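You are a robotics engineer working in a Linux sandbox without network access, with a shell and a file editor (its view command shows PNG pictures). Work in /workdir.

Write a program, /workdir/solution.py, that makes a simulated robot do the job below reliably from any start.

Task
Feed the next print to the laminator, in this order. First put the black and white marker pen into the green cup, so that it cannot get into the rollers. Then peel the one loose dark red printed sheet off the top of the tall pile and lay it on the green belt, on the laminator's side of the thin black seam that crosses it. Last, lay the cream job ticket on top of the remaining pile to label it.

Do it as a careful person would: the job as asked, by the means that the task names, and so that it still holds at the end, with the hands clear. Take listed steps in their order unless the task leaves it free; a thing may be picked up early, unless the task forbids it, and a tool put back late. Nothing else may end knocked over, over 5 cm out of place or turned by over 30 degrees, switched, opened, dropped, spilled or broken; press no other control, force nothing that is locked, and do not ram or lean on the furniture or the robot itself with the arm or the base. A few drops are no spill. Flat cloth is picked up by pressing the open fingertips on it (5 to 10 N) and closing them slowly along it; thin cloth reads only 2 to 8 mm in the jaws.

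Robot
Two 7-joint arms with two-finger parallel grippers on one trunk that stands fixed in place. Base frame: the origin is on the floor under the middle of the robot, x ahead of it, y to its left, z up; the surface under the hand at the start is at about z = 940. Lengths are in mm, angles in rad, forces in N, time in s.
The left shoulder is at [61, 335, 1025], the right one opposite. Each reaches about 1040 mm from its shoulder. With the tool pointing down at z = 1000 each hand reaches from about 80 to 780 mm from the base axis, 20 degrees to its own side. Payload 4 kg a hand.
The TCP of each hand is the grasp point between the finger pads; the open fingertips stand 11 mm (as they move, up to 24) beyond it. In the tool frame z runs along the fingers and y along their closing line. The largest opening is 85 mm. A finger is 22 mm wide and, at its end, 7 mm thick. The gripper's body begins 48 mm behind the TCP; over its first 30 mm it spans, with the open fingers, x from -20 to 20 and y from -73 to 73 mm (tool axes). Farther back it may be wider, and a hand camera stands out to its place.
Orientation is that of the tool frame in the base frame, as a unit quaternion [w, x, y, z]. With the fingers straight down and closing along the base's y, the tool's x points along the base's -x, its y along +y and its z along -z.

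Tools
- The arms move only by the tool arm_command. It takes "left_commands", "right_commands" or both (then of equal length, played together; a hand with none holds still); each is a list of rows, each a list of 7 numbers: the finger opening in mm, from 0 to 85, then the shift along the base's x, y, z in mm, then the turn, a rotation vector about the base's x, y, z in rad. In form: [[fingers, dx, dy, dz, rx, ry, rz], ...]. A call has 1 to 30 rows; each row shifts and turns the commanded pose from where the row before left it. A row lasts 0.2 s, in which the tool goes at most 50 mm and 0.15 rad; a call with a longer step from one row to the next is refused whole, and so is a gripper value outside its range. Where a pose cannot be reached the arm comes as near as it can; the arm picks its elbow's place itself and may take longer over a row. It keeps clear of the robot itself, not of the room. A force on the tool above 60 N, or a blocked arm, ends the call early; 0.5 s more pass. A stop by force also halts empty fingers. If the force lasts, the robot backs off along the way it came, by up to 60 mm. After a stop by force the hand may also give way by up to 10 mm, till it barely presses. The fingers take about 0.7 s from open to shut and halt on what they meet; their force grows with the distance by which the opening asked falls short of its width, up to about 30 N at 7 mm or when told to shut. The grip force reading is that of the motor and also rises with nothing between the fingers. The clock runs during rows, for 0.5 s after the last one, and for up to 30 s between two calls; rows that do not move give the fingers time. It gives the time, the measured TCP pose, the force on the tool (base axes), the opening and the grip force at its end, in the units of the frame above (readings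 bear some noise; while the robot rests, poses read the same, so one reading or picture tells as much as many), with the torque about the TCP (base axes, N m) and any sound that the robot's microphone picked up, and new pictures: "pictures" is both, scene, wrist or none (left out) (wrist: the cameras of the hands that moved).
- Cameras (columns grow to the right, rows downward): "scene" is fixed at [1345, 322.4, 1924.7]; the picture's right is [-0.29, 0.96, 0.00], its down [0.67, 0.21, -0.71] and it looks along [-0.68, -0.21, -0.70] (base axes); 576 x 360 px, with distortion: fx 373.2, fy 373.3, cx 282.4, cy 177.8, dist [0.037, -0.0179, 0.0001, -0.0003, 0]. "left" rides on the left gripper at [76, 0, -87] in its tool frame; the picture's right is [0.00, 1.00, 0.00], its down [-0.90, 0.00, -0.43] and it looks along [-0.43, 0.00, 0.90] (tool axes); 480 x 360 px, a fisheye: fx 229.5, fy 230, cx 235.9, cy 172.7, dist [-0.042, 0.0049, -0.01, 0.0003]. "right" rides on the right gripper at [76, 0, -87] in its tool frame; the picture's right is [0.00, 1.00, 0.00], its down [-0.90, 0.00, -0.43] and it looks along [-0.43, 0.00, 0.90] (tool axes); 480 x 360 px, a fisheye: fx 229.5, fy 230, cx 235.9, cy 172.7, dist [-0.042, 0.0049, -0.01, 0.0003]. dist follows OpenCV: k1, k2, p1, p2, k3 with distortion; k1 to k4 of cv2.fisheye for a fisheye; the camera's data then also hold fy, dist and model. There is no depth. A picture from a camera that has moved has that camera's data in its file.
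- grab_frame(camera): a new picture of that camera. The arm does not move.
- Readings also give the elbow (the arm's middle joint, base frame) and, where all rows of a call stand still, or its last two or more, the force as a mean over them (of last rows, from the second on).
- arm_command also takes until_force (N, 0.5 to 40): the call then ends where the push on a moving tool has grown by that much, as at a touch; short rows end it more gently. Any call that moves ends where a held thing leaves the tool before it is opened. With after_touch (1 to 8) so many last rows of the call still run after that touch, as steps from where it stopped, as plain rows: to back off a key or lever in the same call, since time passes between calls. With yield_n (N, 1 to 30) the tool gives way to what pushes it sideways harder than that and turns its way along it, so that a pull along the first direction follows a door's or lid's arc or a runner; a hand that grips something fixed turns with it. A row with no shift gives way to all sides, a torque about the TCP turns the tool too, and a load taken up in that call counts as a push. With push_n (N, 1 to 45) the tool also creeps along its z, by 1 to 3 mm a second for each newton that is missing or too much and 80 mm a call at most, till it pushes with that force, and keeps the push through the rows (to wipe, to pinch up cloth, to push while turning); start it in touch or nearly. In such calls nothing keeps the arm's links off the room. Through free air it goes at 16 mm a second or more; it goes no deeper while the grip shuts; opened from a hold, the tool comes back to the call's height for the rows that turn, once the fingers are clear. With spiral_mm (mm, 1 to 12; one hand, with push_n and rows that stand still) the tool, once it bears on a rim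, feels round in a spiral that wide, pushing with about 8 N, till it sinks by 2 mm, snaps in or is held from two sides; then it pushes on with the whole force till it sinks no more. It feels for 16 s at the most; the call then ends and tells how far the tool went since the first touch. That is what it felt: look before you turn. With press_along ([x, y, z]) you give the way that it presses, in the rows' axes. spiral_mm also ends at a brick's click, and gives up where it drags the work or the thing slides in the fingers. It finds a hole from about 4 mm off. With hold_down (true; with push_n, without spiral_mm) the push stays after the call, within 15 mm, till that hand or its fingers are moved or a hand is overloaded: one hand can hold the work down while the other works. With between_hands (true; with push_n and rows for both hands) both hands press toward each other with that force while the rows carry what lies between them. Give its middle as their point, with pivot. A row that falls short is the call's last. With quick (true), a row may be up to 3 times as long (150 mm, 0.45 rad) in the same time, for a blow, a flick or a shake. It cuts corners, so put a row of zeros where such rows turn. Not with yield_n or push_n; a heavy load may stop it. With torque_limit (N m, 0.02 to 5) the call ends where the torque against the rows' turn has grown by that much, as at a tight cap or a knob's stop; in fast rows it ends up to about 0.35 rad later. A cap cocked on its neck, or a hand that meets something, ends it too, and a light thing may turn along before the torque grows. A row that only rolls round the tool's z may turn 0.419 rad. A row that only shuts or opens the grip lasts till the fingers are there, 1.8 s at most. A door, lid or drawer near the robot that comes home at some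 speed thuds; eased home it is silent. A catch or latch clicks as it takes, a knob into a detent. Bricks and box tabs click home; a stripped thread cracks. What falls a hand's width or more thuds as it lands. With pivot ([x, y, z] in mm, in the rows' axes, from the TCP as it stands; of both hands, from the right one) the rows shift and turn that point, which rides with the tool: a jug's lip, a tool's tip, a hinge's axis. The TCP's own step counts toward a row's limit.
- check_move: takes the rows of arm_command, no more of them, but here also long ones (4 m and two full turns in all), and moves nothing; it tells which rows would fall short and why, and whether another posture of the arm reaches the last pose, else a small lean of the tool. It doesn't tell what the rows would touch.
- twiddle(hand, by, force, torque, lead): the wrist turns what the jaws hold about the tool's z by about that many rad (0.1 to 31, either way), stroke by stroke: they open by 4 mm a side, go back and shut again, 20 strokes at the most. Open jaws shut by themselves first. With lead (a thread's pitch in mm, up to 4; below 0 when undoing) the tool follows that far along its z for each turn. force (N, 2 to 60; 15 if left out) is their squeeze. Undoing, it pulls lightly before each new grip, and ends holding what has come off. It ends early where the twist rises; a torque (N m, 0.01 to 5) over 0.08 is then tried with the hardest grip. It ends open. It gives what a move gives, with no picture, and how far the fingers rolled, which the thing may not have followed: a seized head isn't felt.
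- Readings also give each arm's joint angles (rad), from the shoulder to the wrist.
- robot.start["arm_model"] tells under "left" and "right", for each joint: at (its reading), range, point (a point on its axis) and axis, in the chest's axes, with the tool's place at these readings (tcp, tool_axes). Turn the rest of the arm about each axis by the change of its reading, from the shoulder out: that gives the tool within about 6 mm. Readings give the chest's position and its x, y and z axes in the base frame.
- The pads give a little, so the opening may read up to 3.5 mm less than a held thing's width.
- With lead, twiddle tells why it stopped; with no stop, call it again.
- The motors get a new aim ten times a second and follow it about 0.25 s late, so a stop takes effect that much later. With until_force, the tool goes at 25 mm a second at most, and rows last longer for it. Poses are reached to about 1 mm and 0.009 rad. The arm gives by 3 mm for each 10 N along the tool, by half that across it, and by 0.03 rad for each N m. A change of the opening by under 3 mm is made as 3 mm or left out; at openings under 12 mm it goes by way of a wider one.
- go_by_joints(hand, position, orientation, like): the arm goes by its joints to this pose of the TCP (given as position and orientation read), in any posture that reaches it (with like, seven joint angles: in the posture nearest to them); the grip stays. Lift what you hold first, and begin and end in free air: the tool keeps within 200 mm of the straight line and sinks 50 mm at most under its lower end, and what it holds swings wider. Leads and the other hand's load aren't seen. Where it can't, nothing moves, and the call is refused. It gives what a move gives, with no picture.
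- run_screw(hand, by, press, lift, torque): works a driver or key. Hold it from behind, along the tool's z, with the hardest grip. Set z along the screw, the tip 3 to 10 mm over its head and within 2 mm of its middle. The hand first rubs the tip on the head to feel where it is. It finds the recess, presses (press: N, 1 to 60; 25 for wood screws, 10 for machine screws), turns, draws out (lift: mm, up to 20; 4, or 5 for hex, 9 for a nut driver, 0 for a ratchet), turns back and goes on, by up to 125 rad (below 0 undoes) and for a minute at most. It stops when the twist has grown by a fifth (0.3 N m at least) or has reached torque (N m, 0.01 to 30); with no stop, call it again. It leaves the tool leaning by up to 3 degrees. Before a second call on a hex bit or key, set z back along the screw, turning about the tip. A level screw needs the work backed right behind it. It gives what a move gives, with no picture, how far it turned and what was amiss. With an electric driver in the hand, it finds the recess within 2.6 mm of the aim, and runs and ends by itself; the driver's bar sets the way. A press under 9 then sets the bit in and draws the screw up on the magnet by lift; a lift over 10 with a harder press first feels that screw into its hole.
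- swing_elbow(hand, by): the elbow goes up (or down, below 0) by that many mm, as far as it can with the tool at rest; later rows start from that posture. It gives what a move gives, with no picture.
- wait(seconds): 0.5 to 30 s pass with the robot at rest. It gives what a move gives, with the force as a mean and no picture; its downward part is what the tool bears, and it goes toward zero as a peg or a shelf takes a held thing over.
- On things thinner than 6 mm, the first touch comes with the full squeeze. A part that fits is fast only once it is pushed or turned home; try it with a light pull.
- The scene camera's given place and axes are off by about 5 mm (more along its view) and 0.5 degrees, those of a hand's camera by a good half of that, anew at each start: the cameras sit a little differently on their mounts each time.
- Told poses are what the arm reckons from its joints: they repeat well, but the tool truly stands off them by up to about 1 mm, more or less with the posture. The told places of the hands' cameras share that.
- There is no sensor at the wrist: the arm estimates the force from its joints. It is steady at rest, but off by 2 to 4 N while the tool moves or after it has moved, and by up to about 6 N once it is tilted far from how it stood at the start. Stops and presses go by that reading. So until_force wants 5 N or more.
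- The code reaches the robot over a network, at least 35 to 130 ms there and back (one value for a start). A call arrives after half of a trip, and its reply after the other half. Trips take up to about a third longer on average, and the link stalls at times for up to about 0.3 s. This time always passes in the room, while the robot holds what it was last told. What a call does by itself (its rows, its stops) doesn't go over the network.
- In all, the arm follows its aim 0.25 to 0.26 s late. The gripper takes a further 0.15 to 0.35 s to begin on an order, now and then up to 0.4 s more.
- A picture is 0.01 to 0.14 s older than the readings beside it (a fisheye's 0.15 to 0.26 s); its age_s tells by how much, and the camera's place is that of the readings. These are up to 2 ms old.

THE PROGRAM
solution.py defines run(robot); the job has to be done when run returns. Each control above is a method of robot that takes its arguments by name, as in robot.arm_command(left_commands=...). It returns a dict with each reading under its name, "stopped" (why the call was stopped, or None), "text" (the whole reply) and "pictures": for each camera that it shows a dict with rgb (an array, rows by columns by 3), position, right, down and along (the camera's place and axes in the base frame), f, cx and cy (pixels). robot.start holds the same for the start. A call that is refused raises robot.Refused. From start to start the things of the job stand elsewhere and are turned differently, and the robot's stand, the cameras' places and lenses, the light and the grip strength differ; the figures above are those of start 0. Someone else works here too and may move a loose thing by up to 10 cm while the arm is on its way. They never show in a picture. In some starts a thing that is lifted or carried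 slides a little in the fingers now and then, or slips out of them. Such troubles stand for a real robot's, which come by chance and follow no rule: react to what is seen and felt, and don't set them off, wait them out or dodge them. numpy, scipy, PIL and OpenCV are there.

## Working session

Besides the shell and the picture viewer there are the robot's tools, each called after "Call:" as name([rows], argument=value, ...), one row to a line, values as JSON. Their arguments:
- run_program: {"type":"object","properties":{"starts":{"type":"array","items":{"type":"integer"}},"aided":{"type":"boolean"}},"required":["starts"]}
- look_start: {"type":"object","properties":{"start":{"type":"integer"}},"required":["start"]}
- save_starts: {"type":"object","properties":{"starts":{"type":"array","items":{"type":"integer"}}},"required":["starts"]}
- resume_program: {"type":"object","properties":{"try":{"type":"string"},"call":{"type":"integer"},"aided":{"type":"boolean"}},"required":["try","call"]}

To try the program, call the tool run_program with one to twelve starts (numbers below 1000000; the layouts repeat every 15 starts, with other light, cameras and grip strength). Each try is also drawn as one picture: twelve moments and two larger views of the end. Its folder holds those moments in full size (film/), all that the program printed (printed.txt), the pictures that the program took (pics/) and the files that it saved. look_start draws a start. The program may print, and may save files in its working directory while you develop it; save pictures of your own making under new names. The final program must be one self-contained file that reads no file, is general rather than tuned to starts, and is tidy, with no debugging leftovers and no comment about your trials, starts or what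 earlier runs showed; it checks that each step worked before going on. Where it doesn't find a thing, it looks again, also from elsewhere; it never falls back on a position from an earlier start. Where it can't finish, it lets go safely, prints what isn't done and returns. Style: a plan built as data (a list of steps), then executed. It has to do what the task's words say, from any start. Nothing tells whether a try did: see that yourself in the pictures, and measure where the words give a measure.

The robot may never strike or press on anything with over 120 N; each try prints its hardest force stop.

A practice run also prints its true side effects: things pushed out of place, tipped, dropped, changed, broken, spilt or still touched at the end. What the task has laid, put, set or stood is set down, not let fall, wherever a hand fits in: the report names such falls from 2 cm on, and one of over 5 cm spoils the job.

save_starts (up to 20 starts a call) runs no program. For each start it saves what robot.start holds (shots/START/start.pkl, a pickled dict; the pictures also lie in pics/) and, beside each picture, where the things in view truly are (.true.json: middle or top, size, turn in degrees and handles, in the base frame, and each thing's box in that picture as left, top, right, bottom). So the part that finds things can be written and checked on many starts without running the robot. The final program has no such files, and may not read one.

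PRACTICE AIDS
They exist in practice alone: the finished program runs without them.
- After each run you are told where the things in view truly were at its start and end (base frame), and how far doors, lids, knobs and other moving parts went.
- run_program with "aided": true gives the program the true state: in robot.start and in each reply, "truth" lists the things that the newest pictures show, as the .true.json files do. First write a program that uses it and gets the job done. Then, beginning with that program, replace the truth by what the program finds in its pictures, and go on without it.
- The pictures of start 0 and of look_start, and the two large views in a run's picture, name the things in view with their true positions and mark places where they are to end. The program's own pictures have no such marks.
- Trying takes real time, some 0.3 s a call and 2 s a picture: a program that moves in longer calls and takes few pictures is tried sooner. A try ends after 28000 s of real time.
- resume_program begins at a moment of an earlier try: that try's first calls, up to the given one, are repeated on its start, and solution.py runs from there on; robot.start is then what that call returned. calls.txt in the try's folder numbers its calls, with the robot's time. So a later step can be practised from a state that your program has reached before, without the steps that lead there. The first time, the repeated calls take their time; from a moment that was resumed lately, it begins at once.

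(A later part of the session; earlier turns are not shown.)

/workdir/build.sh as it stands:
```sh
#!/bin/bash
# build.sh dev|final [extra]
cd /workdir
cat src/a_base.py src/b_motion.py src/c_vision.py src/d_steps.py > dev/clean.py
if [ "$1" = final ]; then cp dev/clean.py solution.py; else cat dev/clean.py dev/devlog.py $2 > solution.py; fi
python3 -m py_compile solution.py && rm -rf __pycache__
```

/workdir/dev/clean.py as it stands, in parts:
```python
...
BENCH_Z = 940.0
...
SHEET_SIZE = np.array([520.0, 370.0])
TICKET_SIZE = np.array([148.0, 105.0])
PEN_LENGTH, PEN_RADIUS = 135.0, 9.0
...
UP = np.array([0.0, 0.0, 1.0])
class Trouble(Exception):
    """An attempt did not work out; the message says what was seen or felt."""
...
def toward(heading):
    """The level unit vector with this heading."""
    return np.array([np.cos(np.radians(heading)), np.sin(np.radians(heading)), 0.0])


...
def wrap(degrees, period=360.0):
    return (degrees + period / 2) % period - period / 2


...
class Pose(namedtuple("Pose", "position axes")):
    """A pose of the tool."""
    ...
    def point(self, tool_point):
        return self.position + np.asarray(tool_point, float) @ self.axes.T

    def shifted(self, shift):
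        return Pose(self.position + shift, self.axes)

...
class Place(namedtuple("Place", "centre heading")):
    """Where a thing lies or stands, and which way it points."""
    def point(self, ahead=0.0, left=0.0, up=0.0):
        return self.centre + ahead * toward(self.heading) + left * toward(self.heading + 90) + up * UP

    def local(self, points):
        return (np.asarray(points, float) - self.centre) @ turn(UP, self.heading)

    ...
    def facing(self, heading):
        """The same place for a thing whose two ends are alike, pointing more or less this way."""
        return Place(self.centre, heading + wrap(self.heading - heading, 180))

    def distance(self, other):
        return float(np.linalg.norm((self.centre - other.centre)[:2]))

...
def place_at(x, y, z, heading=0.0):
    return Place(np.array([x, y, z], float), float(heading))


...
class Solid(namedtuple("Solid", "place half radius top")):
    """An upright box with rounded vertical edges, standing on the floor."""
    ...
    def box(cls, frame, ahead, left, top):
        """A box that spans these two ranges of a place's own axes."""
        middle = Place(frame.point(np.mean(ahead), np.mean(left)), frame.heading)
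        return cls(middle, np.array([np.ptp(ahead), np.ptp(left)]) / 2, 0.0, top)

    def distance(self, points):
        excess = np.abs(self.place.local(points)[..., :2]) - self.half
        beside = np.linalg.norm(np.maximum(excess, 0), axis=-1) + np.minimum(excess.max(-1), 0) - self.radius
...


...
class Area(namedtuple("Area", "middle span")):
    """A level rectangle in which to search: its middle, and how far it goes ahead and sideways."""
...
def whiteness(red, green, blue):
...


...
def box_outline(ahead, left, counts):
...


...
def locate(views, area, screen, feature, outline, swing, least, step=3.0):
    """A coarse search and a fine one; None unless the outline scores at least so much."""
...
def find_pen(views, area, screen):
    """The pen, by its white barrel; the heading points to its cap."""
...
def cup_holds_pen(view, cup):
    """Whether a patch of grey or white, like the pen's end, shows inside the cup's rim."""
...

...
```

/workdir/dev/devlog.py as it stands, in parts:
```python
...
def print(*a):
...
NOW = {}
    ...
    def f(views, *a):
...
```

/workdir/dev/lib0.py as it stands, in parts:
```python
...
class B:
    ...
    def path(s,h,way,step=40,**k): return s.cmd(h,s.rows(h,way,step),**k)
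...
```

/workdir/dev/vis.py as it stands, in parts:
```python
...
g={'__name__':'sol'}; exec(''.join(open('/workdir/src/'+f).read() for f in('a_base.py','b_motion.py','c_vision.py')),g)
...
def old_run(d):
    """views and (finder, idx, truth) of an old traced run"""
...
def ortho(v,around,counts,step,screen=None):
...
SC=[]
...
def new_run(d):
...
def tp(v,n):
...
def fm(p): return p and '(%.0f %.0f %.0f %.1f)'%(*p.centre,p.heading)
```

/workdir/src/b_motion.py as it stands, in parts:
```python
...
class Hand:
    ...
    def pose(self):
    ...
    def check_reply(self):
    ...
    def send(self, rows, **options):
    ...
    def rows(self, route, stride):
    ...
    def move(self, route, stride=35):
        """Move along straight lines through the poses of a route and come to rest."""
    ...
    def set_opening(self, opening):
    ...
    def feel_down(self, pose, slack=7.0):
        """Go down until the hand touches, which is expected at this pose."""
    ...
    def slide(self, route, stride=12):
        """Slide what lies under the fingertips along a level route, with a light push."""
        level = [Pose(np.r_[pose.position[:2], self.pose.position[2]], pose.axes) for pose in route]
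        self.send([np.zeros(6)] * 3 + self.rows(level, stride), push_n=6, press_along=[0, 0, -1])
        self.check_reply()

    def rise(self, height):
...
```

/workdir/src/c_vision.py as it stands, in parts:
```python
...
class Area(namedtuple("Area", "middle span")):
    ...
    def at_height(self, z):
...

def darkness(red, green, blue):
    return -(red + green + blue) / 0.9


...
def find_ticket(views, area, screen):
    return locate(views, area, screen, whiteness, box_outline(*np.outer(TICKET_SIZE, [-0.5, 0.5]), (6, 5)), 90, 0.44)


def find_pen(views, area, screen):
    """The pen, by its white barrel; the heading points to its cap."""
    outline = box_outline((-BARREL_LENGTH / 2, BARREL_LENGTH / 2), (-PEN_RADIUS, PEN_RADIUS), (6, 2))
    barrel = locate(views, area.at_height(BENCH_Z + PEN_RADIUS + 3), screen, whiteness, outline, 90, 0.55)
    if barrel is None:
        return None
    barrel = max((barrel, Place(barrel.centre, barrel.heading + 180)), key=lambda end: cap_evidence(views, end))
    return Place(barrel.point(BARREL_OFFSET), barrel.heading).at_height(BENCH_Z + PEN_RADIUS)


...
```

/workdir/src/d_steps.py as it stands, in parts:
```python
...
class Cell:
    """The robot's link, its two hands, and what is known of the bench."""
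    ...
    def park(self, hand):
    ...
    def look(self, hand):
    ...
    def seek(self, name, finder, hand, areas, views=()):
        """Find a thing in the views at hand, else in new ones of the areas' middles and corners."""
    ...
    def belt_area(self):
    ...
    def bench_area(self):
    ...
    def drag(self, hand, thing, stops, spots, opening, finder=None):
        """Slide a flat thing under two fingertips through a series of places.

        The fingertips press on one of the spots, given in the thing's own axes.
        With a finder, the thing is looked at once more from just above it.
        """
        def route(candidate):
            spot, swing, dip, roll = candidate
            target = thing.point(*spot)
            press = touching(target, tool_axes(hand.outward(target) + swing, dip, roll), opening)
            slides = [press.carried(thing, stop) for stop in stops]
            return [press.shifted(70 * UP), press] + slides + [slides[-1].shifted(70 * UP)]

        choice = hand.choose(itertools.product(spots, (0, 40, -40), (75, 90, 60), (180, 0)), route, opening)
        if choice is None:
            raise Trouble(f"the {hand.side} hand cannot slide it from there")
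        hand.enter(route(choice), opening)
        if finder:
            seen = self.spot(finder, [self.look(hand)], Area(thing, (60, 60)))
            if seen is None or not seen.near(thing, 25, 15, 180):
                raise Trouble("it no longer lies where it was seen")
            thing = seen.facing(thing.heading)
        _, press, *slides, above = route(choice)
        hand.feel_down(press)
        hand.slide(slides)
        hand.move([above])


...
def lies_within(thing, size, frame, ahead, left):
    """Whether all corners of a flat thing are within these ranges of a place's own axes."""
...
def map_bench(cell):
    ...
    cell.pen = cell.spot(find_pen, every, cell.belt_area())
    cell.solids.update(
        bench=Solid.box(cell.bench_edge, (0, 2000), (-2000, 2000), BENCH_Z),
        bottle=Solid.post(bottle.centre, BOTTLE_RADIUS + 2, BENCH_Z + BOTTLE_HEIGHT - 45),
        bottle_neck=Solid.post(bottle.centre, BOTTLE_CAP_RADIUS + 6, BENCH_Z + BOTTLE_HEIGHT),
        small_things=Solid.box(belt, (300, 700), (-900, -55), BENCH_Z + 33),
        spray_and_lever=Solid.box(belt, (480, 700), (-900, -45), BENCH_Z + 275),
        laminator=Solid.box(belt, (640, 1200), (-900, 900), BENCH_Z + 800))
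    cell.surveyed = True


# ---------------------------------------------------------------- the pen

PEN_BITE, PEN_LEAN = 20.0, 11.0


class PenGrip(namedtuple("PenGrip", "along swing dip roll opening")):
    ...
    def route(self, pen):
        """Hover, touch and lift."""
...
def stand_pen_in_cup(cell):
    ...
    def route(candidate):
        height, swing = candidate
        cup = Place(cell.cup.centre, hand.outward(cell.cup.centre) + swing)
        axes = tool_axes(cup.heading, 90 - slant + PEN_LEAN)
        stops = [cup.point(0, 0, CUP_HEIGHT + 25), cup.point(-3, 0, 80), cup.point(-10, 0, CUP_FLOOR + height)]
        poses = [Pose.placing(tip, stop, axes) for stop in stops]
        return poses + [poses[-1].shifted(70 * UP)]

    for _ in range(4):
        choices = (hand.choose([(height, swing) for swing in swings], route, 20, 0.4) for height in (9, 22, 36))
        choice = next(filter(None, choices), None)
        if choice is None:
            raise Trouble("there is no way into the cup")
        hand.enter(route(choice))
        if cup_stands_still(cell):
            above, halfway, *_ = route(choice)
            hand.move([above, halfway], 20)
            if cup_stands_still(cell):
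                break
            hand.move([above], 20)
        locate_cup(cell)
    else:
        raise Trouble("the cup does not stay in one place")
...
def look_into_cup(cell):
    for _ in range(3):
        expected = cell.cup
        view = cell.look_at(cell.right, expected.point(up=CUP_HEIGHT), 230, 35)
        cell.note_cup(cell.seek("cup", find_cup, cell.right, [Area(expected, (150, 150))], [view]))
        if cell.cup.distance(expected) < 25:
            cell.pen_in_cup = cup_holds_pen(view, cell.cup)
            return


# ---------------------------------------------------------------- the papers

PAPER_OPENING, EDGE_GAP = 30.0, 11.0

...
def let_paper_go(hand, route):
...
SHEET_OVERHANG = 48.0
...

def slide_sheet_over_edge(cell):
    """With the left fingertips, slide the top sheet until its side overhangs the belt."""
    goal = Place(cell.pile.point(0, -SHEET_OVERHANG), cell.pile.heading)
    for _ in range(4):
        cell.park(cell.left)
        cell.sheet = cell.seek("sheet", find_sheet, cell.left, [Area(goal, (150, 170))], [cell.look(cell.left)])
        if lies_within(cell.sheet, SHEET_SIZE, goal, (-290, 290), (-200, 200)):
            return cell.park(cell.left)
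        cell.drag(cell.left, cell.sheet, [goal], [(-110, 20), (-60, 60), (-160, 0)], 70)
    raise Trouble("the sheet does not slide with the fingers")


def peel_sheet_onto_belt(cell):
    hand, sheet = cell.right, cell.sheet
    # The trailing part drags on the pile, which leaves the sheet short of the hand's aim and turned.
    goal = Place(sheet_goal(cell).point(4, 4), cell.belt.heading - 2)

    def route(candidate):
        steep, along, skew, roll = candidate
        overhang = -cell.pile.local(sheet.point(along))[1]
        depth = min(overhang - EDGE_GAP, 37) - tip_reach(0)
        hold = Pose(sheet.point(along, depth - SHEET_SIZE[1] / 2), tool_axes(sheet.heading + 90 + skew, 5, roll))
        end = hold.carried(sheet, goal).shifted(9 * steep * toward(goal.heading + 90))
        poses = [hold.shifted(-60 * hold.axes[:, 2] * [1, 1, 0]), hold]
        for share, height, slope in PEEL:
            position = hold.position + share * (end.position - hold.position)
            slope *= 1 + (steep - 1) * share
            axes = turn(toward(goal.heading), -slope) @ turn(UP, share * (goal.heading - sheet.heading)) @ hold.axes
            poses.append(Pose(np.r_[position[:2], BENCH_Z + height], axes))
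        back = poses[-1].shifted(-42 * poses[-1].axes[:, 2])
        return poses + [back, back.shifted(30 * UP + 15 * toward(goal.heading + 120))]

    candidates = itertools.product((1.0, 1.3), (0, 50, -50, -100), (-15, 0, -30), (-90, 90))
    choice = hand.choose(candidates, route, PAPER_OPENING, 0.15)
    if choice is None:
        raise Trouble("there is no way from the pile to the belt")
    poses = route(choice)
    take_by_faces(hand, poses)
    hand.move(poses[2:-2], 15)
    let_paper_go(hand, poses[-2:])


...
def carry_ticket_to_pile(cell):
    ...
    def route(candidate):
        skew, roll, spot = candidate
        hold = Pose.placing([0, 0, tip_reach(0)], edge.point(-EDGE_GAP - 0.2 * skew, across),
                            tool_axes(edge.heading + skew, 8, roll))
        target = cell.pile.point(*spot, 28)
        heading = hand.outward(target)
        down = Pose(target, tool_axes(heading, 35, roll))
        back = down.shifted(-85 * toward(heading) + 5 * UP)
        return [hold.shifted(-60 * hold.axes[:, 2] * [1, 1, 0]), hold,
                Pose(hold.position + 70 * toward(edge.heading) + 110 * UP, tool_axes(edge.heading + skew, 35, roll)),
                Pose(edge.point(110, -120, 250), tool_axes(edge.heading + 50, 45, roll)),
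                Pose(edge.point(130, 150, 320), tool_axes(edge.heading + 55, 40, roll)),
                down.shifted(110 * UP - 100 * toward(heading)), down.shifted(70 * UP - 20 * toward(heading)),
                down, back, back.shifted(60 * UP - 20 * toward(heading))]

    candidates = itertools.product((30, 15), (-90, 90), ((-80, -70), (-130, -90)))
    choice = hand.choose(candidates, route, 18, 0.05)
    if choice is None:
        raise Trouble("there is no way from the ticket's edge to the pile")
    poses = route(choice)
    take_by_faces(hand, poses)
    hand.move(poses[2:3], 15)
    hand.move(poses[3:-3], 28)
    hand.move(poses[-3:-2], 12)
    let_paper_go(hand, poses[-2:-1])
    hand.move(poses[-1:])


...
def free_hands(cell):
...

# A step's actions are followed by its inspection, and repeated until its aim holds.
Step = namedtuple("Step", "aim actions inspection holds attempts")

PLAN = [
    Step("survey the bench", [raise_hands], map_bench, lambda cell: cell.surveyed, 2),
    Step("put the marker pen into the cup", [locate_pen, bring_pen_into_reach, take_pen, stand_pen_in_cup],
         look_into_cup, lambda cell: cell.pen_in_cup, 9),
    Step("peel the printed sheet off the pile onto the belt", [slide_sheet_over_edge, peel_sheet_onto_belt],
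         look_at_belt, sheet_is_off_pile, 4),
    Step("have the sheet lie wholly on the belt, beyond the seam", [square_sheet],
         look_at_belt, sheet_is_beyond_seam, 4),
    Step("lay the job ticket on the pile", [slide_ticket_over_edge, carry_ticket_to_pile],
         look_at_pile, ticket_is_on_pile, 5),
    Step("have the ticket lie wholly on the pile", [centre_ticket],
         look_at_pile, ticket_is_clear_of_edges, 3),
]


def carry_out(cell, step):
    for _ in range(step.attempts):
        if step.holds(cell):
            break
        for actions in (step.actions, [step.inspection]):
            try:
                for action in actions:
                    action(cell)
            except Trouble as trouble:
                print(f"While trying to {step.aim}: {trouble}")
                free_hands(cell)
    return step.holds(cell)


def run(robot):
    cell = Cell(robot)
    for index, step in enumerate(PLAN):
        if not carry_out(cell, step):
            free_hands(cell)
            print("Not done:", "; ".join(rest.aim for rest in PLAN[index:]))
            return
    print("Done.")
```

View /workdir/runs/011_start28/film.png

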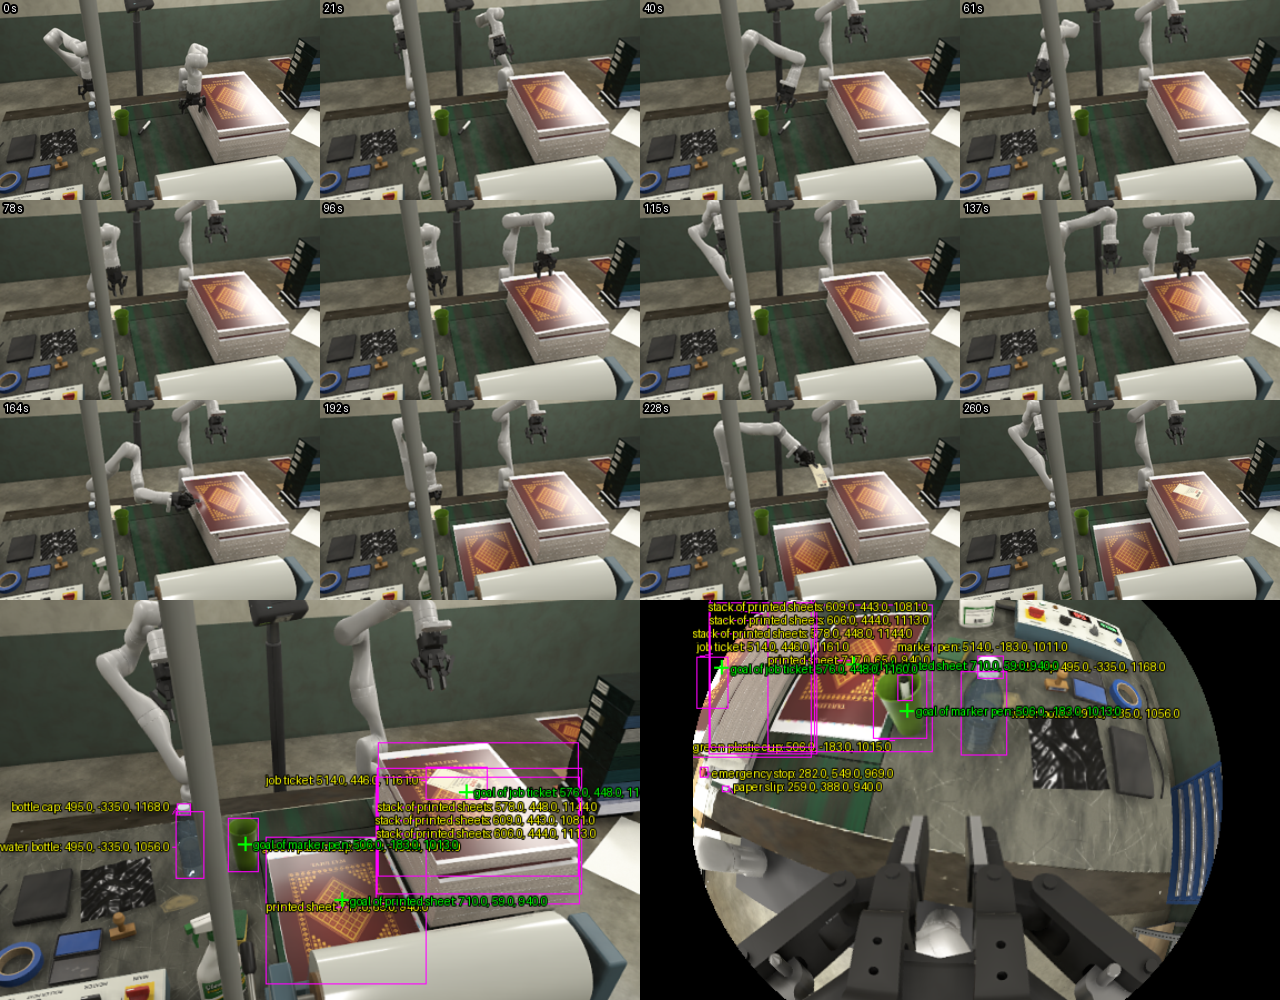

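```bash
cd /workdir && python3 - <<'E'
import re
p='src/d_steps.py'; s=open(p).read()
old=s[s.index('def slide_sheet_over_edge'):s.index('def peel_sheet_onto_belt')]
new='''def slide_sheet_over_edge(cell):
    """With the left fingertips, slide the top sheet until its side overhangs the belt."""
    goal = Place(cell.pile.point(0, -SHEET_OVERHANG), cell.pile.heading)
    for slides_left in (3, 2, 1, 0):
        cell.park(cell.left)
        cell.sheet = cell.seek("sheet", find_sheet, cell.left, [Area(goal, (150, 170))], [cell.look(cell.left)])
        ahead, left, _ = goal.local(cell.sheet.centre)
        if abs(ahead) < 40 and -18 < left < 10 and abs(cell.sheet.heading - goal.heading) < 6:
            return cell.park(cell.left)
        if slides_left:
            cell.drag(cell.left, cell.sheet, [goal], [(-10, 0), (-60, 0), (-110, 0)], 80)
    raise Trouble("the sheet does not slide with the fingers")


'''
s=s.replace(old,new)
open(p,'w').write(s)
E
./build.sh dev && (for n in 0 1 3 9; do python3 dev/fake.py $n $n 2>&1 | head -1 & done; wait); nproc
```

```text
3  t=171 clr=12 right(47.5,180,40,180,46) right(47.5,180,40,180,46) right(9,-15) left((-10,0),0,75,180) right(1.0,0,0,-90) right((-100,-60),0,75,180) right((22,0),0,90,180) right(30,-90,(-80,-70))  
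0  t=167 clr=12 right(-47.5,0,40,180,46) right(-47.5,0,40,180,46) right(9,30) left((-10,0),0,75,180) right(1.0,0,0,-90) right((-100,-60),0,75,180) right((22,0),0,90,0) right(30,-90,(-80,-70))  
1  t=181 clr=12 right(-47.5,0,40,180,46) right(-47.5,0,40,180,46) right(9,30) left((-10,0),0,60,180) right(1.0,50,-15,-90) right((-100,-60),0,75,180) right((22,0),0,75,180) right(30,-90,(-80,-70))  
9  t=189 clr=12 right((0,0,70,180,46.0),0) right(-47.5,0,40,180,46) right(9,0) left((-10,0),0,60,180) right(1.3,50,-15,-90) right((-100,-60),0,75,180) right((22,0),0,75,180) right(30,-90,(-80,-70))  
2
```

```bash
cd /workdir && python3 - <<'E'
p='src/b_motion.py'; s=open(p).read()
s=s.replace('''        """Slide what lies under the fingertips along a level route, with a light push."""
        level = [Pose(np.r_[pose.position[:2], self.pose.position[2]], pose.axes) for pose in route]
        self.send([np.zeros(6)] * 3 + self.rows(level, stride), push_n=6, press_along=[0, 0, -1])
        self.check_reply()
''','''        """Slide what lies under the fingertips along a level route, with a light push, and lift them off."""
        level = [Pose(np.r_[pose.position[:2], self.pose.position[2]], pose.axes) for pose in route]
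        self.send([np.zeros(6)] * 3 + self.rows(level, stride), push_n=6, press_along=[0, 0, -1])
        self.move([self.pose.shifted(70 * UP)])
''')
open(p,'w').write(s)
p='src/d_steps.py'; s=open(p).read()
s=s.replace('''        _, press, *slides, above = route(choice)
        hand.feel_down(press)
        hand.slide(slides)
        hand.move([above])
''','''        _, press, *slides, _ = route(choice)
        hand.feel_down(press)
        hand.slide(slides)
''')
s=s.replace('''    for _ in range(4):
        areas = [cell.bench_area(), cell.belt_area()]
        cell.ticket = cell.seek("ticket", find_ticket, hand, areas, [cell.look(hand)]).facing(edge.heading)
        if lies_within(cell.ticket, TICKET_SIZE, goal, (-88, 86), (-85, 85)):
            return
        cell.drag(hand, cell.ticket, stops, [(22, 0), (0, 0)], 45, find_ticket)
''','''    for slides_left in (3, 2, 1, 0):
        areas = [cell.bench_area(), cell.belt_area()]
        cell.ticket = cell.seek("ticket", find_ticket, hand, areas, [cell.look(hand)]).facing(edge.heading)
        if lies_within(cell.ticket, TICKET_SIZE, goal, (-88, 86), (-85, 85)):
            return
        if slides_left:
            cell.drag(hand, cell.ticket, stops, [(22, 0), (0, 0)], 45, find_ticket)
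''')
s=s.replace('''        back = down.shifted(-85 * toward(heading) + 5 * UP)
''','''        back = down.shifted(-85 * toward(heading) + 8 * UP)
''')
s=s.replace('''                down, back, back.shifted(60 * UP - 20 * toward(heading))]
''','''                down, down.shifted(8 * UP), back, back.shifted(60 * UP - 20 * toward(heading))]
''')
s=s.replace('''    hand.move(poses[2:3], 15)
    hand.move(poses[3:-3], 28)
    hand.move(poses[-3:-2], 12)
    let_paper_go(hand, poses[-2:-1])
    hand.move(poses[-1:])
''','''    lifted, *way, down, eased, back, away = poses[2:]
    hand.move([lifted], 15)
    hand.move(way, 28)
    hand.move([down], 12)
    let_paper_go(hand, [eased])
    hand.set_opening(34)
    hand.move([back], 15)
    hand.move([away])
''')
old=s[s.index('# A step\'s actions are followed'):]
new='''# A step's actions are followed by its inspection, and repeated until its aim holds.
# The plan ends at a vital step whose aim is not reached.
Step = namedtuple("Step", "aim actions inspection holds attempts vital")

PLAN = [
    Step("survey the bench",
         [raise_hands], map_bench, bench_is_mapped, attempts=2, vital=True),
    Step("put the marker pen into the cup",
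         [locate_pen, bring_pen_into_reach, take_pen, stand_pen_in_cup], look_into_cup, pen_is_in_cup,
         attempts=9, vital=True),
    Step("peel the printed sheet off the pile onto the belt",
         [slide_sheet_over_edge, peel_sheet_onto_belt], look_at_belt, sheet_is_off_pile, attempts=4, vital=True),
    Step("have the sheet lie wholly on the belt, beyond the seam",
         [square_sheet], look_at_belt, sheet_is_beyond_seam, attempts=4, vital=False),
    Step("lay the job ticket on the pile",
         [slide_ticket_over_edge, carry_ticket_to_pile], look_at_pile, ticket_is_on_pile, attempts=5, vital=True),
    Step("have the ticket lie wholly on the pile",
         [centre_ticket], look_at_pile, ticket_is_clear_of_edges, attempts=3, vital=False),
]


def carry_out(cell, step):
    for _ in range(step.attempts):
        if step.holds(cell):
            break
        for actions in (step.actions, [step.inspection]):
            try:
                for action in actions:
                    action(cell)
            except Trouble as trouble:
                print(f"While trying to {step.aim}: {trouble}")
                free_hands(cell)
    return step.holds(cell)


def run(robot):
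    cell = Cell(robot)
    undone = list(PLAN)
    for step in PLAN:
        if carry_out(cell, step):
            undone.remove(step)
        elif step.vital:
            break
    free_hands(cell)
    print("Not done: " + "; ".join(step.aim for step in undone) if undone else "Done.")
'''
s=s.replace(old,new)
s=s.replace('''    cell.surveyed = True

''','''    cell.surveyed = True


def bench_is_mapped(cell):
    return cell.surveyed

''')
s=s.replace('''            cell.pen_in_cup = cup_holds_pen(view, cell.cup)
            return
''','''            cell.pen_in_cup = cup_holds_pen(view, cell.cup)
            return


def pen_is_in_cup(cell):
    return cell.pen_in_cup
''')
open(p,'w').write(s)
E
./build.sh dev && (python3 dev/fake.py 0 9 & python3 dev/fake.py 1 3; wait); cat dev/vis.py
```

```text
0  t=168 clr=12 right(-47.5,0,40,180,46) right(-47.5,0,40,180,46) right(9,30) left((-10,0),0,75,180) right(1.0,0,0,-90) right((-100,-60),0,75,180) right((22,0),0,90,0) right(30,-90,(-80,-70))  
1  t=183 clr=12 right(-47.5,0,40,180,46) right(-47.5,0,40,180,46) right(9,30) left((-10,0),0,60,180) right(1.0,50,-15,-90) right((-100,-60),0,75,180) right((22,0),0,75,180) right(30,-90,(-80,-70))  
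3  t=173 clr=12 right(47.5,180,40,180,46) right(47.5,180,40,180,46) right(9,-15) left((-10,0),0,75,180) right(1.0,0,0,-90) right((-100,-60),0,75,180) right((22,0),0,90,180) right(30,-90,(-80,-70))  
9  t=190 clr=12 right((0,0,70,180,46.0),0) right(-47.5,0,40,180,46) right(9,0) left((-10,0),0,60,180) right(1.3,50,-15,-90) right((-100,-60),0,75,180) right((22,0),0,75,180) right(30,-90,(-80,-70))  
import sys,re,glob,json,time,numpy as np,cv2
sys.path.insert(0,'/workdir/dev'); import cam
g={'__name__':'sol'}; exec(''.join(open('/workdir/src/'+f).read() for f in('a_base.py','b_motion.py','c_vision.py')),g)
globals().update({k:v for k,v in g.items() if not k.startswith('__')})
def old_run(d):
    """views and (finder, idx, truth) of an old traced run"""
    L=open(d+'/printed.txt').read().split('\n'); W=[float(re.search(r' w=([\d.]+)',l)[1]) for l in L if "'pictures'" in l]
    V=[]
    for f,w in zip(sorted(f for f in glob.glob(d+'/pics/*.png') if '000_' not in f),W):
        c=cam.load(f); A=cam.axes(c); R=A.T@np.array([[0,1,0],[-.9015,0,-.4327],[-.4327,0,.9015]]); p=np.array(c['position'])-R@[76,0,-87]
        S=gripper_spheres(w); v=View(c,np.c_[S[:,:3]@R.T+p,S[:,3]]); v.file=f; v.c=c; V.append(v)
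    Q=[]
    for l in L:
        m=re.match(r'\s+(find_\w+|cup_holds_pen) (\[[\d, ]*\]) (.*)  [\d.]+s',l)
        if m:
            r=eval(m[3],{'array':np.array,'np':np}); Q.append((m[1],eval(m[2]),Place(*r) if isinstance(r,tuple) else r))
    return V,Q
def ortho(v,around,counts,step,screen=None):
    im=np.nan_to_num(np.exp(np.moveaxis(v.sample(level_grid(around,counts,step),screen),0,-1))-15,nan=0)
    return np.clip(im,0,255).astype(np.uint8)[::-1,::-1,::-1].copy()
SC=[]
_m=g['match']
def _mm(*a):
    r=_m(*a); SC.append(round(float(r[1]),2)); return r
g['match']=_mm
def new_run(d):
    M=json.JSONDecoder().raw_decode(open(d+'/log.json').read()[1:])[0]; V=[]
    for f,m in zip(sorted((f for f in glob.glob(d+'/pics/*.png') if '000_' not in f),key=lambda f:int(f.split('/')[-1].split('_')[0])),M):
        c=cam.load(f); v=View(c,np.array(m['bodies'])); v.file=f; v.c=c; v.m=m; V.append(v)
    return V
def tp(v,n):
    t=v.m['truth'][n]
    if 'own_corners' in t:
        c=np.array(t['own_corners']); e=c[1]-c[0],c[2]-c[1]; return Place(c.mean(0),wrap(heading_of(max(e,key=np.linalg.norm)),180))
    return Place(np.array(t['centre']),t.get('yaw',0))
def fm(p): return p and '(%.0f %.0f %.0f %.1f)'%(*p.centre,p.heading)
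```

```bash
cd /workdir && cat > dev/fp.py <<'E'
import sys; sys.path.insert(0,'/workdir/dev')
from vis import *
for d in sys.argv[1:]:
    V=new_run(d); pile=tp(V[2],'printed sheet'); pile=Place(np.r_[pile.centre[:2],1160],-1.5); off=pile.centre-[576,448,1160]
    scr=Solid.box(pile,(-262,295),(-188,188),1160); belt=place_at(398+off[0],-139+off[1],940)
    BA=Area(Place(belt.point(170,198),0),(400,218)); NA=Area(Place(belt.point(60,-260),0),(310,290)); PA=Area(pile,SHEET_SIZE/2+20)
    out=[]
    def t(tag,f,v,a):
        SC.clear(); r=f([v],a,scr); out.append(f'{tag}:{SC[0]}'+(' FP'+fm(r) if r else ''))
    sl=[v for v in V if v.m['action']=='slide_sheet_over_edge'][0]; t('ticket/pile',find_ticket,sl,PA)
    for v in [v for v in V if v.m['action'] in('look_into_cup',)][-1:]: t('pen/belt',find_pen,v,BA); t('pen/bench',find_pen,v,NA); t('sheet/belt',find_sheet,v,Area(Place(belt.point(308,198),0),(200,220)))
    t('sheet/belt0',find_sheet,V[3],Area(Place(belt.point(308,198),0),(200,220)))
    t('pen/bench0',find_pen,V[0],NA); t('ticket/belt0',find_ticket,V[3],BA)
    v=[v for v in V if v.m['action']=='slide_ticket_over_edge'][0]; t('ticket/belt+sheet',find_ticket,v,BA)
    print(d[-2:],' '.join(out))
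E
python3 dev/fp.py runs/011_start*
```

```text
18 ticket/pile:0.37 pen/belt:0.41 pen/bench:0.59 FP(614 -217 949 15.4) sheet/belt:0.2 sheet/belt0:0.21 pen/bench0:0.56 FP(517 -576 949 145.3) ticket/belt0:0.29 ticket/belt+sheet:0.39
22 ticket/pile:0.38 pen/belt:0.38 pen/bench:0.6 FP(645 -376 949 -47.6) sheet/belt:0.19 sheet/belt0:0.22 pen/bench0:0.63 FP(503 -467 949 54.0) ticket/belt0:0.31 ticket/belt+sheet:0.42
24 ticket/pile:0.45 FP(846 509 1160 -88.4) pen/belt:0.47 pen/bench:0.62 FP(763 -302 949 -10.3) sheet/belt:0.23 sheet/belt0:0.21 pen/bench0:0.59 FP(568 -577 949 141.4) ticket/belt0:0.29 ticket/belt+sheet:0.41
26 ticket/pile:0.35 pen/belt:0.4 pen/bench:0.59 FP(627 -173 949 14.1) sheet/belt:0.22 sheet/belt0:0.2 pen/bench0:0.63 FP(522 -534 949 136.3) ticket/belt0:0.31 ticket/belt+sheet:0.4
27 ticket/pile:0.42 pen/belt:0.41 pen/bench:0.66 FP(578 -221 949 10.3) sheet/belt:0.21 sheet/belt0:0.2 pen/bench0:0.58 FP(522 -582 949 141.4) ticket/belt0:0.32 ticket/belt+sheet:0.39
28 ticket/pile:0.4 pen/belt:0.44 pen/bench:0.64 FP(545 -182 949 189.0) sheet/belt:0.22 sheet/belt0:0.2 pen/bench0:0.59 FP(523 -532 949 141.4) ticket/belt0:0.35 ticket/belt+sheet:0.4
```

```bash
cd /workdir && cat > dev/tp.py <<'E'
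import sys; sys.path.insert(0,'/workdir/dev')
from vis import *
for d in sys.argv[1:]:
    V=new_run(d); pile=tp(V[2],'printed sheet'); pile=Place(np.r_[pile.centre[:2],1160],-1.5); off=pile.centre-[576,448,1160]
    scr=Solid.box(pile,(-262,295),(-188,188),1160)
    out=[]
    def t(tag,f,vs,n,z):
        p=tp(vs[-1],n); SC.clear(); r=f(vs,Area(place_at(*p.centre[:2],z),(40,40)),scr); out.append(f'{tag}:{SC[0]}')
    t('penAll',find_pen,V[:4],'marker pen',940)
    for v in V[:4]: t('',find_pen,[v],'marker pen',940)
    for v in V:
        a=v.m['action']
        if a in('take_pen','bring_pen_into_reach','locate_pen'): t(a[:4],find_pen,[v],'marker pen',940)
        if a=='slide_ticket_over_edge': t('tk',find_ticket,[v],'job ticket',940)
        if a in('look_at_pile','centre_ticket'): t('tp',find_ticket,[v],'job ticket',1160)
    print(d[-2:],' '.join(out))
E
python3 dev/tp.py runs/011_start*
```

```text
18 penAll:0.83 :0.69 :0.71 :0.25 :0.71 take:0.71 tk:0.57 tk:0.63 tk:0.64 tp:0.61
22 penAll:0.87 :0.64 :0.71 :0.68 :0.7 brin:0.71 brin:0.7 brin:0.61 take:0.71 tk:0.61 tk:0.66 tk:0.64 tp:0.65
24 penAll:0.87 :0.7 :0.71 :0.7 :0.71 brin:0.69 brin:0.71 take:0.71 tk:0.65 tk:0.55 tk:0.55 tp:0.66
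26 penAll:0.87 :0.67 :0.71 :0.57 :0.71 take:0.71 tk:0.57 tk:0.67 tk:0.65 tp:0.59 tp:0.6 tp:0.65
27 penAll:0.86 :0.71 :0.71 :0.22 :0.71 take:0.71 tk:0.6 tk:0.65 tk:0.63 tp:0.66
28 penAll:0.82 :0.7 :0.71 :0.7 :0.71 take:0.71 tk:0.6 tk:0.62 tk:0.61 tp:0.68 tp:0.64 tp:0.69
```

```bash
cd /workdir && cat > dev/fp2.py <<'E'
import sys; sys.path.insert(0,'/workdir/dev')
from vis import *
T=[]
for d in sys.argv[1:]:
    V=new_run(d); pile=tp(V[2],'printed sheet'); pile=Place(np.r_[pile.centre[:2],1160],-1.5); off=pile.centre-[576,448,1160]
    scr=Solid.box(pile,(-262,295),(-188,188),1160); belt=place_at(398+off[0],-139+off[1],940)
    BA=Area(Place(belt.point(170,198),0),(400,218)); NA=Area(Place(belt.point(60,-260),0),(310,290))
    col=[]
    for v,A in ((V[0],BA),(V[0],NA),([v for v in V if v.m['action']=='look_into_cup'][-1],NA),(V[3],NA)):
        r=find_pen([v],A,scr) or A.middle
        col.append(ortho(v,Place(r.centre+3*UP,r.heading-90),(50,100),1.0,scr))
    T.append(np.vstack(col))
cv2.imwrite('dev/o.png',np.hstack(T))
E
python3 dev/fp2.py runs/011_start*; grep -h "truth marker pen" runs/010_start24/printed.txt | cut -c1-90 | awk 'NR%3==0' | head -20
```

```text
      truth marker pen [537.0, -20.0, 1015.0] 33.0 3  
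      truth marker pen [539.0, -19.0, 1015.0] 33.0 0  
      truth marker pen [594.0, 8.0, 950.0] 54.0 36  
      truth marker pen [680.0, -277.0, 1182.0] -179.0 82  
      truth marker pen [678.0, -278.0, 1011.0] -179.0 78  
```

View /workdir/dev/o.png

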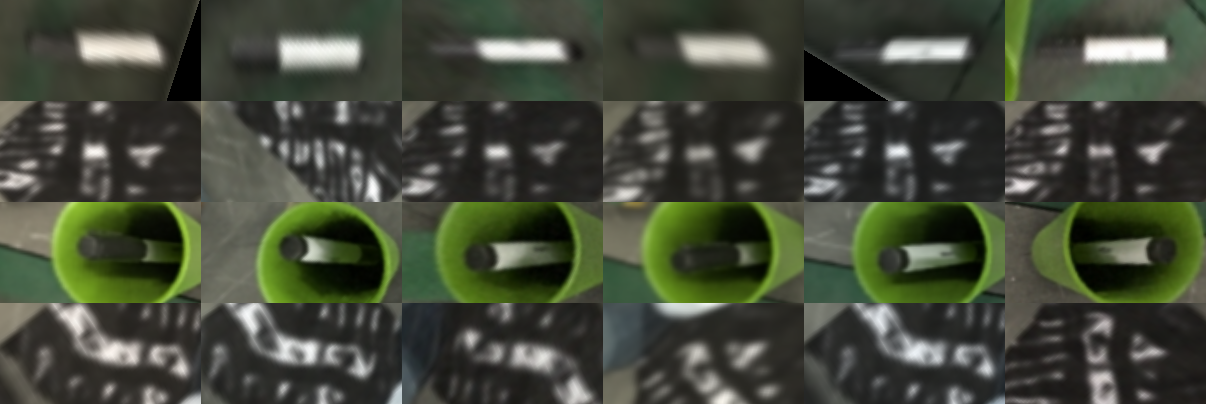

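```bash
cd /workdir && cat > dev/fp3.py <<'E'
import sys; sys.path.insert(0,'/workdir/dev')
from vis import *
R={}
for d in sys.argv[1:]:
    V=new_run(d); pile=tp(V[2],'printed sheet'); pile=Place(np.r_[pile.centre[:2],1160],-1.5); off=pile.centre-[576,448,1160]
    scr=Solid.box(pile,(-262,295),(-188,188),1160); belt=place_at(398+off[0],-139+off[1],952)
    NA=Area(Place(belt.point(100,-370),0),(120,150))
    for fl in (0,60,85,110):
      for n in (13,):
        f=lambda r,g_,b:np.maximum(whiteness(r,g_,b),np.log(fl+15)/.35); o=box_outline((-40,40),(-9,9),(n,2))
        def sc(v,A): SC.clear(); locate([v],A,scr,f,o,90,2); return SC[0]
        T=[sc(v,Area(place_at(*tp(v,'marker pen').centre[:2],952),(40,40))) for v in V[:2]+V[3:4]+[v for v in V if v.m['action'] in('take_pen','bring_pen_into_reach')]]
        F=[sc(v,NA) for v in (V[0],V[3])]
        R.setdefault((fl,n),[[],[]]); R[fl,n][0]+=T; R[fl,n][1]+=F
for k,(T,F) in R.items(): print(k,'true',sorted(T)[:6],np.median(T),'false',sorted(F)[::-1][:5])
E
python3 dev/fp3.py runs/011_start*
```

```text
(0, 13) true [0.61, 0.62, 0.65, 0.67, 0.68, 0.68] 0.71 false [0.62, 0.58, 0.57, 0.57, 0.56]
(60, 13) true [0.61, 0.62, 0.65, 0.67, 0.67, 0.68] 0.7 false [0.55, 0.55, 0.55, 0.54, 0.53]
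(85, 13) true [0.61, 0.62, 0.62, 0.63, 0.64, 0.65] 0.68 false [0.49, 0.48, 0.48, 0.46, 0.43]
(110, 13) true [0.45, 0.52, 0.55, 0.55, 0.56, 0.56] 0.63 false [0.4, 0.38, 0.38, 0.36, 0.32]
```

```bash
cd /workdir && python3 - <<'E'
p='src/c_vision.py'; s=open(p).read()
s=s.replace('''def darkness(''','''def glare(red, green, blue):
    """Like whiteness, but blind to the patterns among dark and middling greys."""
    return whiteness(red, green, np.maximum(blue, 0)).clip(np.log(100) / 0.35)


def darkness(''').replace("whiteness(red, green, np.maximum(blue, 0)).clip(np.log(100) / 0.35)","np.maximum(whiteness(red, green, blue), whiteness(*np.log([100] * 3)))").replace("def glare(","def brightness(")
s=s.replace('''(-PEN_RADIUS, PEN_RADIUS), (6, 2))
    barrel = locate(views, area.at_height(BENCH_Z + PEN_RADIUS + 3), screen, whiteness, outline, 90, 0.55)''','''(-PEN_RADIUS, PEN_RADIUS), (12, 2))
    barrel = locate(views, area.at_height(BENCH_Z + PEN_RADIUS + 3), screen, brightness, outline, 90, 0.52)''')
s=s.replace("(6, 5)), 90, 0.44)","(6, 5)), 90, 0.47)")
open(p,'w').write(s)
E
cat > dev/tp2.py <<'E'
import sys; sys.path.insert(0,'/workdir/dev')
from vis import *
for d in sys.argv[1:]:
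    V,Q=old_run(d); out=[]
    sh=[q[2] for q in Q if q[0]=='find_sheet'][0]; scr=Solid.box(sh,(-262,295),(-188,188),1160)
    for n,idx,r in Q:
        if n in('find_pen','find_ticket') and r is not None and idx and max(idx)<len(V):
            SC.clear(); f=g[n]([V[i] for i in idx],Area(Place(r.centre,0),(50,50)),scr)
            out.append(f"{n[5]}{len(idx)}:{SC[0]}"+(' MISS' if f is None else '(%.0f,%.0f)'%(f.distance(r),wrap(f.heading-r.heading,360 if n=='find_pen' else 180))))
    print(d[-2:],' '.join(out))
E
python3 dev/tp2.py runs/010_start*; python3 dev/tp.py runs/011_start*
```

```text
16 p4:0.74(9,3) p1:0.7(6,-1) t1:0.68(9,-0) t1:0.54(6,-1) t1:0.54(5,1) t1:0.63(3,0)
17 p4:0.8(3,-1) p1:0.7(4,-1) p1:0.71(3,-0) p1:0.7(6,-0) t1:0.68(2,-0) t1:0.67(4,-0) t1:0.63(4,0) t1:0.64(3,0)
18 p4:0.78(7,-1)
19 p4:0.82(2,0) p1:0.68(2,0) t1:0.7(1,-0) t1:0.68(3,-0) t1:0.67(4,-1) t1:0.69(3,0)
20 p4:0.85(3,-1) p1:0.71(3,-0) t1:0.68(2,-0) t1:0.65(1,-0) t1:0.6(0,-1) t1:0.64(2,1)
21 p4:0.72(0,2) p1:0.7(2,-0) t1:0.7(2,-0) t1:0.66(1,-0) t1:0.68(1,0) t1:0.66(4,-0)
22 p4:0.78(4,1) p1:0.64(3,1) p1:0.7(2,-0) p1:0.71(6,-0) p1:0.7(5,0) p1:0.71(5,0) p1:0.7(5,0) p1:0.71(6,0) p1:0.7(5,0) p1:0.71(6,0)
23 p4:0.86(1,0) p1:0.71(1,0) p1:0.71(2,-0) p1:0.7(1,-0) t1:0.7(1,-0) t1:0.66(2,-0) t1:0.66(2,0) t1:0.68(3,0)
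24 p4:0.82(6,-2) p1:0.7(2,-0) p1:0.7(2,-1) p1:0.71(4,0) p1:0.68(6,-1) p1:0.68(5,0) p1:0.69(6,-0) p1:0.68(4,0) p1:0.69(6,-0) p1:0.68(5,-0) t1:0.7(5,-0) t1:0.57(3,-0) t1:0.56(3,0) t1:0.66(4,-0)
25 p4:0.87(2,0) p1:0.7(3,0) p1:0.68(2,1) p1:0.69(3,-1) p1:0.7(4,-1) p1:0.7(3,-1) t1:0.69(1,-0) t1:0.66(2,-0) t1:0.62(3,-0) t1:0.62(2,-0)
18 penAll:0.77 :0.67 :0.65 :0.02 :0.69 take:0.69 tk:0.57 tk:0.63 tk:0.64 tp:0.61
22 penAll:0.8 :0.62 :0.66 :0.59 :0.68 brin:0.66 brin:0.63 brin:0.6 take:0.7 tk:0.61 tk:0.66 tk:0.64 tp:0.65
24 penAll:0.81 :0.69 :0.68 :0.65 :0.7 brin:0.66 brin:0.68 take:0.7 tk:0.65 tk:0.55 tk:0.55 tp:0.66
26 penAll:0.83 :0.65 :0.71 :0.52 :0.68 take:0.68 tk:0.57 tk:0.67 tk:0.65 tp:0.59 tp:0.6 tp:0.65
27 penAll:0.77 :0.69 :0.63 :0.16 :0.69 take:0.67 tk:0.6 tk:0.65 tk:0.63 tp:0.66
28 penAll:0.76 :0.7 :0.71 :0.7 :0.7 take:0.7 tk:0.6 tk:0.62 tk:0.61 tp:0.68 tp:0.64 tp:0.69
```

```bash
cd /workdir && cat > dev/x_offset.py <<'E'

_goal = sheet_goal
def sheet_goal(cell):
    g = _goal(cell)
    if NOW.get('action') == 'peel_sheet_onto_belt':
        k = int(cell.robot.start['left_position'][0] * 10 + cell.robot.start['pictures']['scene']['position'][0] * 10) % 3
        a, l, t = [(-70, 0, 0), (-10, -15, 7), (-30, -25, -6)][k]
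        return Place(g.point(a, l), g.heading + t)
    return g
E
./build.sh dev dev/x_offset.py && python3 dev/fake.py 0 3 | cut -c1-100
```

```text
0  t=168 clr=12 right(-47.5,0,40,180,46) right(-47.5,0,40,180,46) right(9,30) left((-10,0),0,75,180)
3  t=173 clr=12 right(47.5,180,40,180,46) right(47.5,180,40,180,46) right(9,-15) left((-10,0),0,75,1
```

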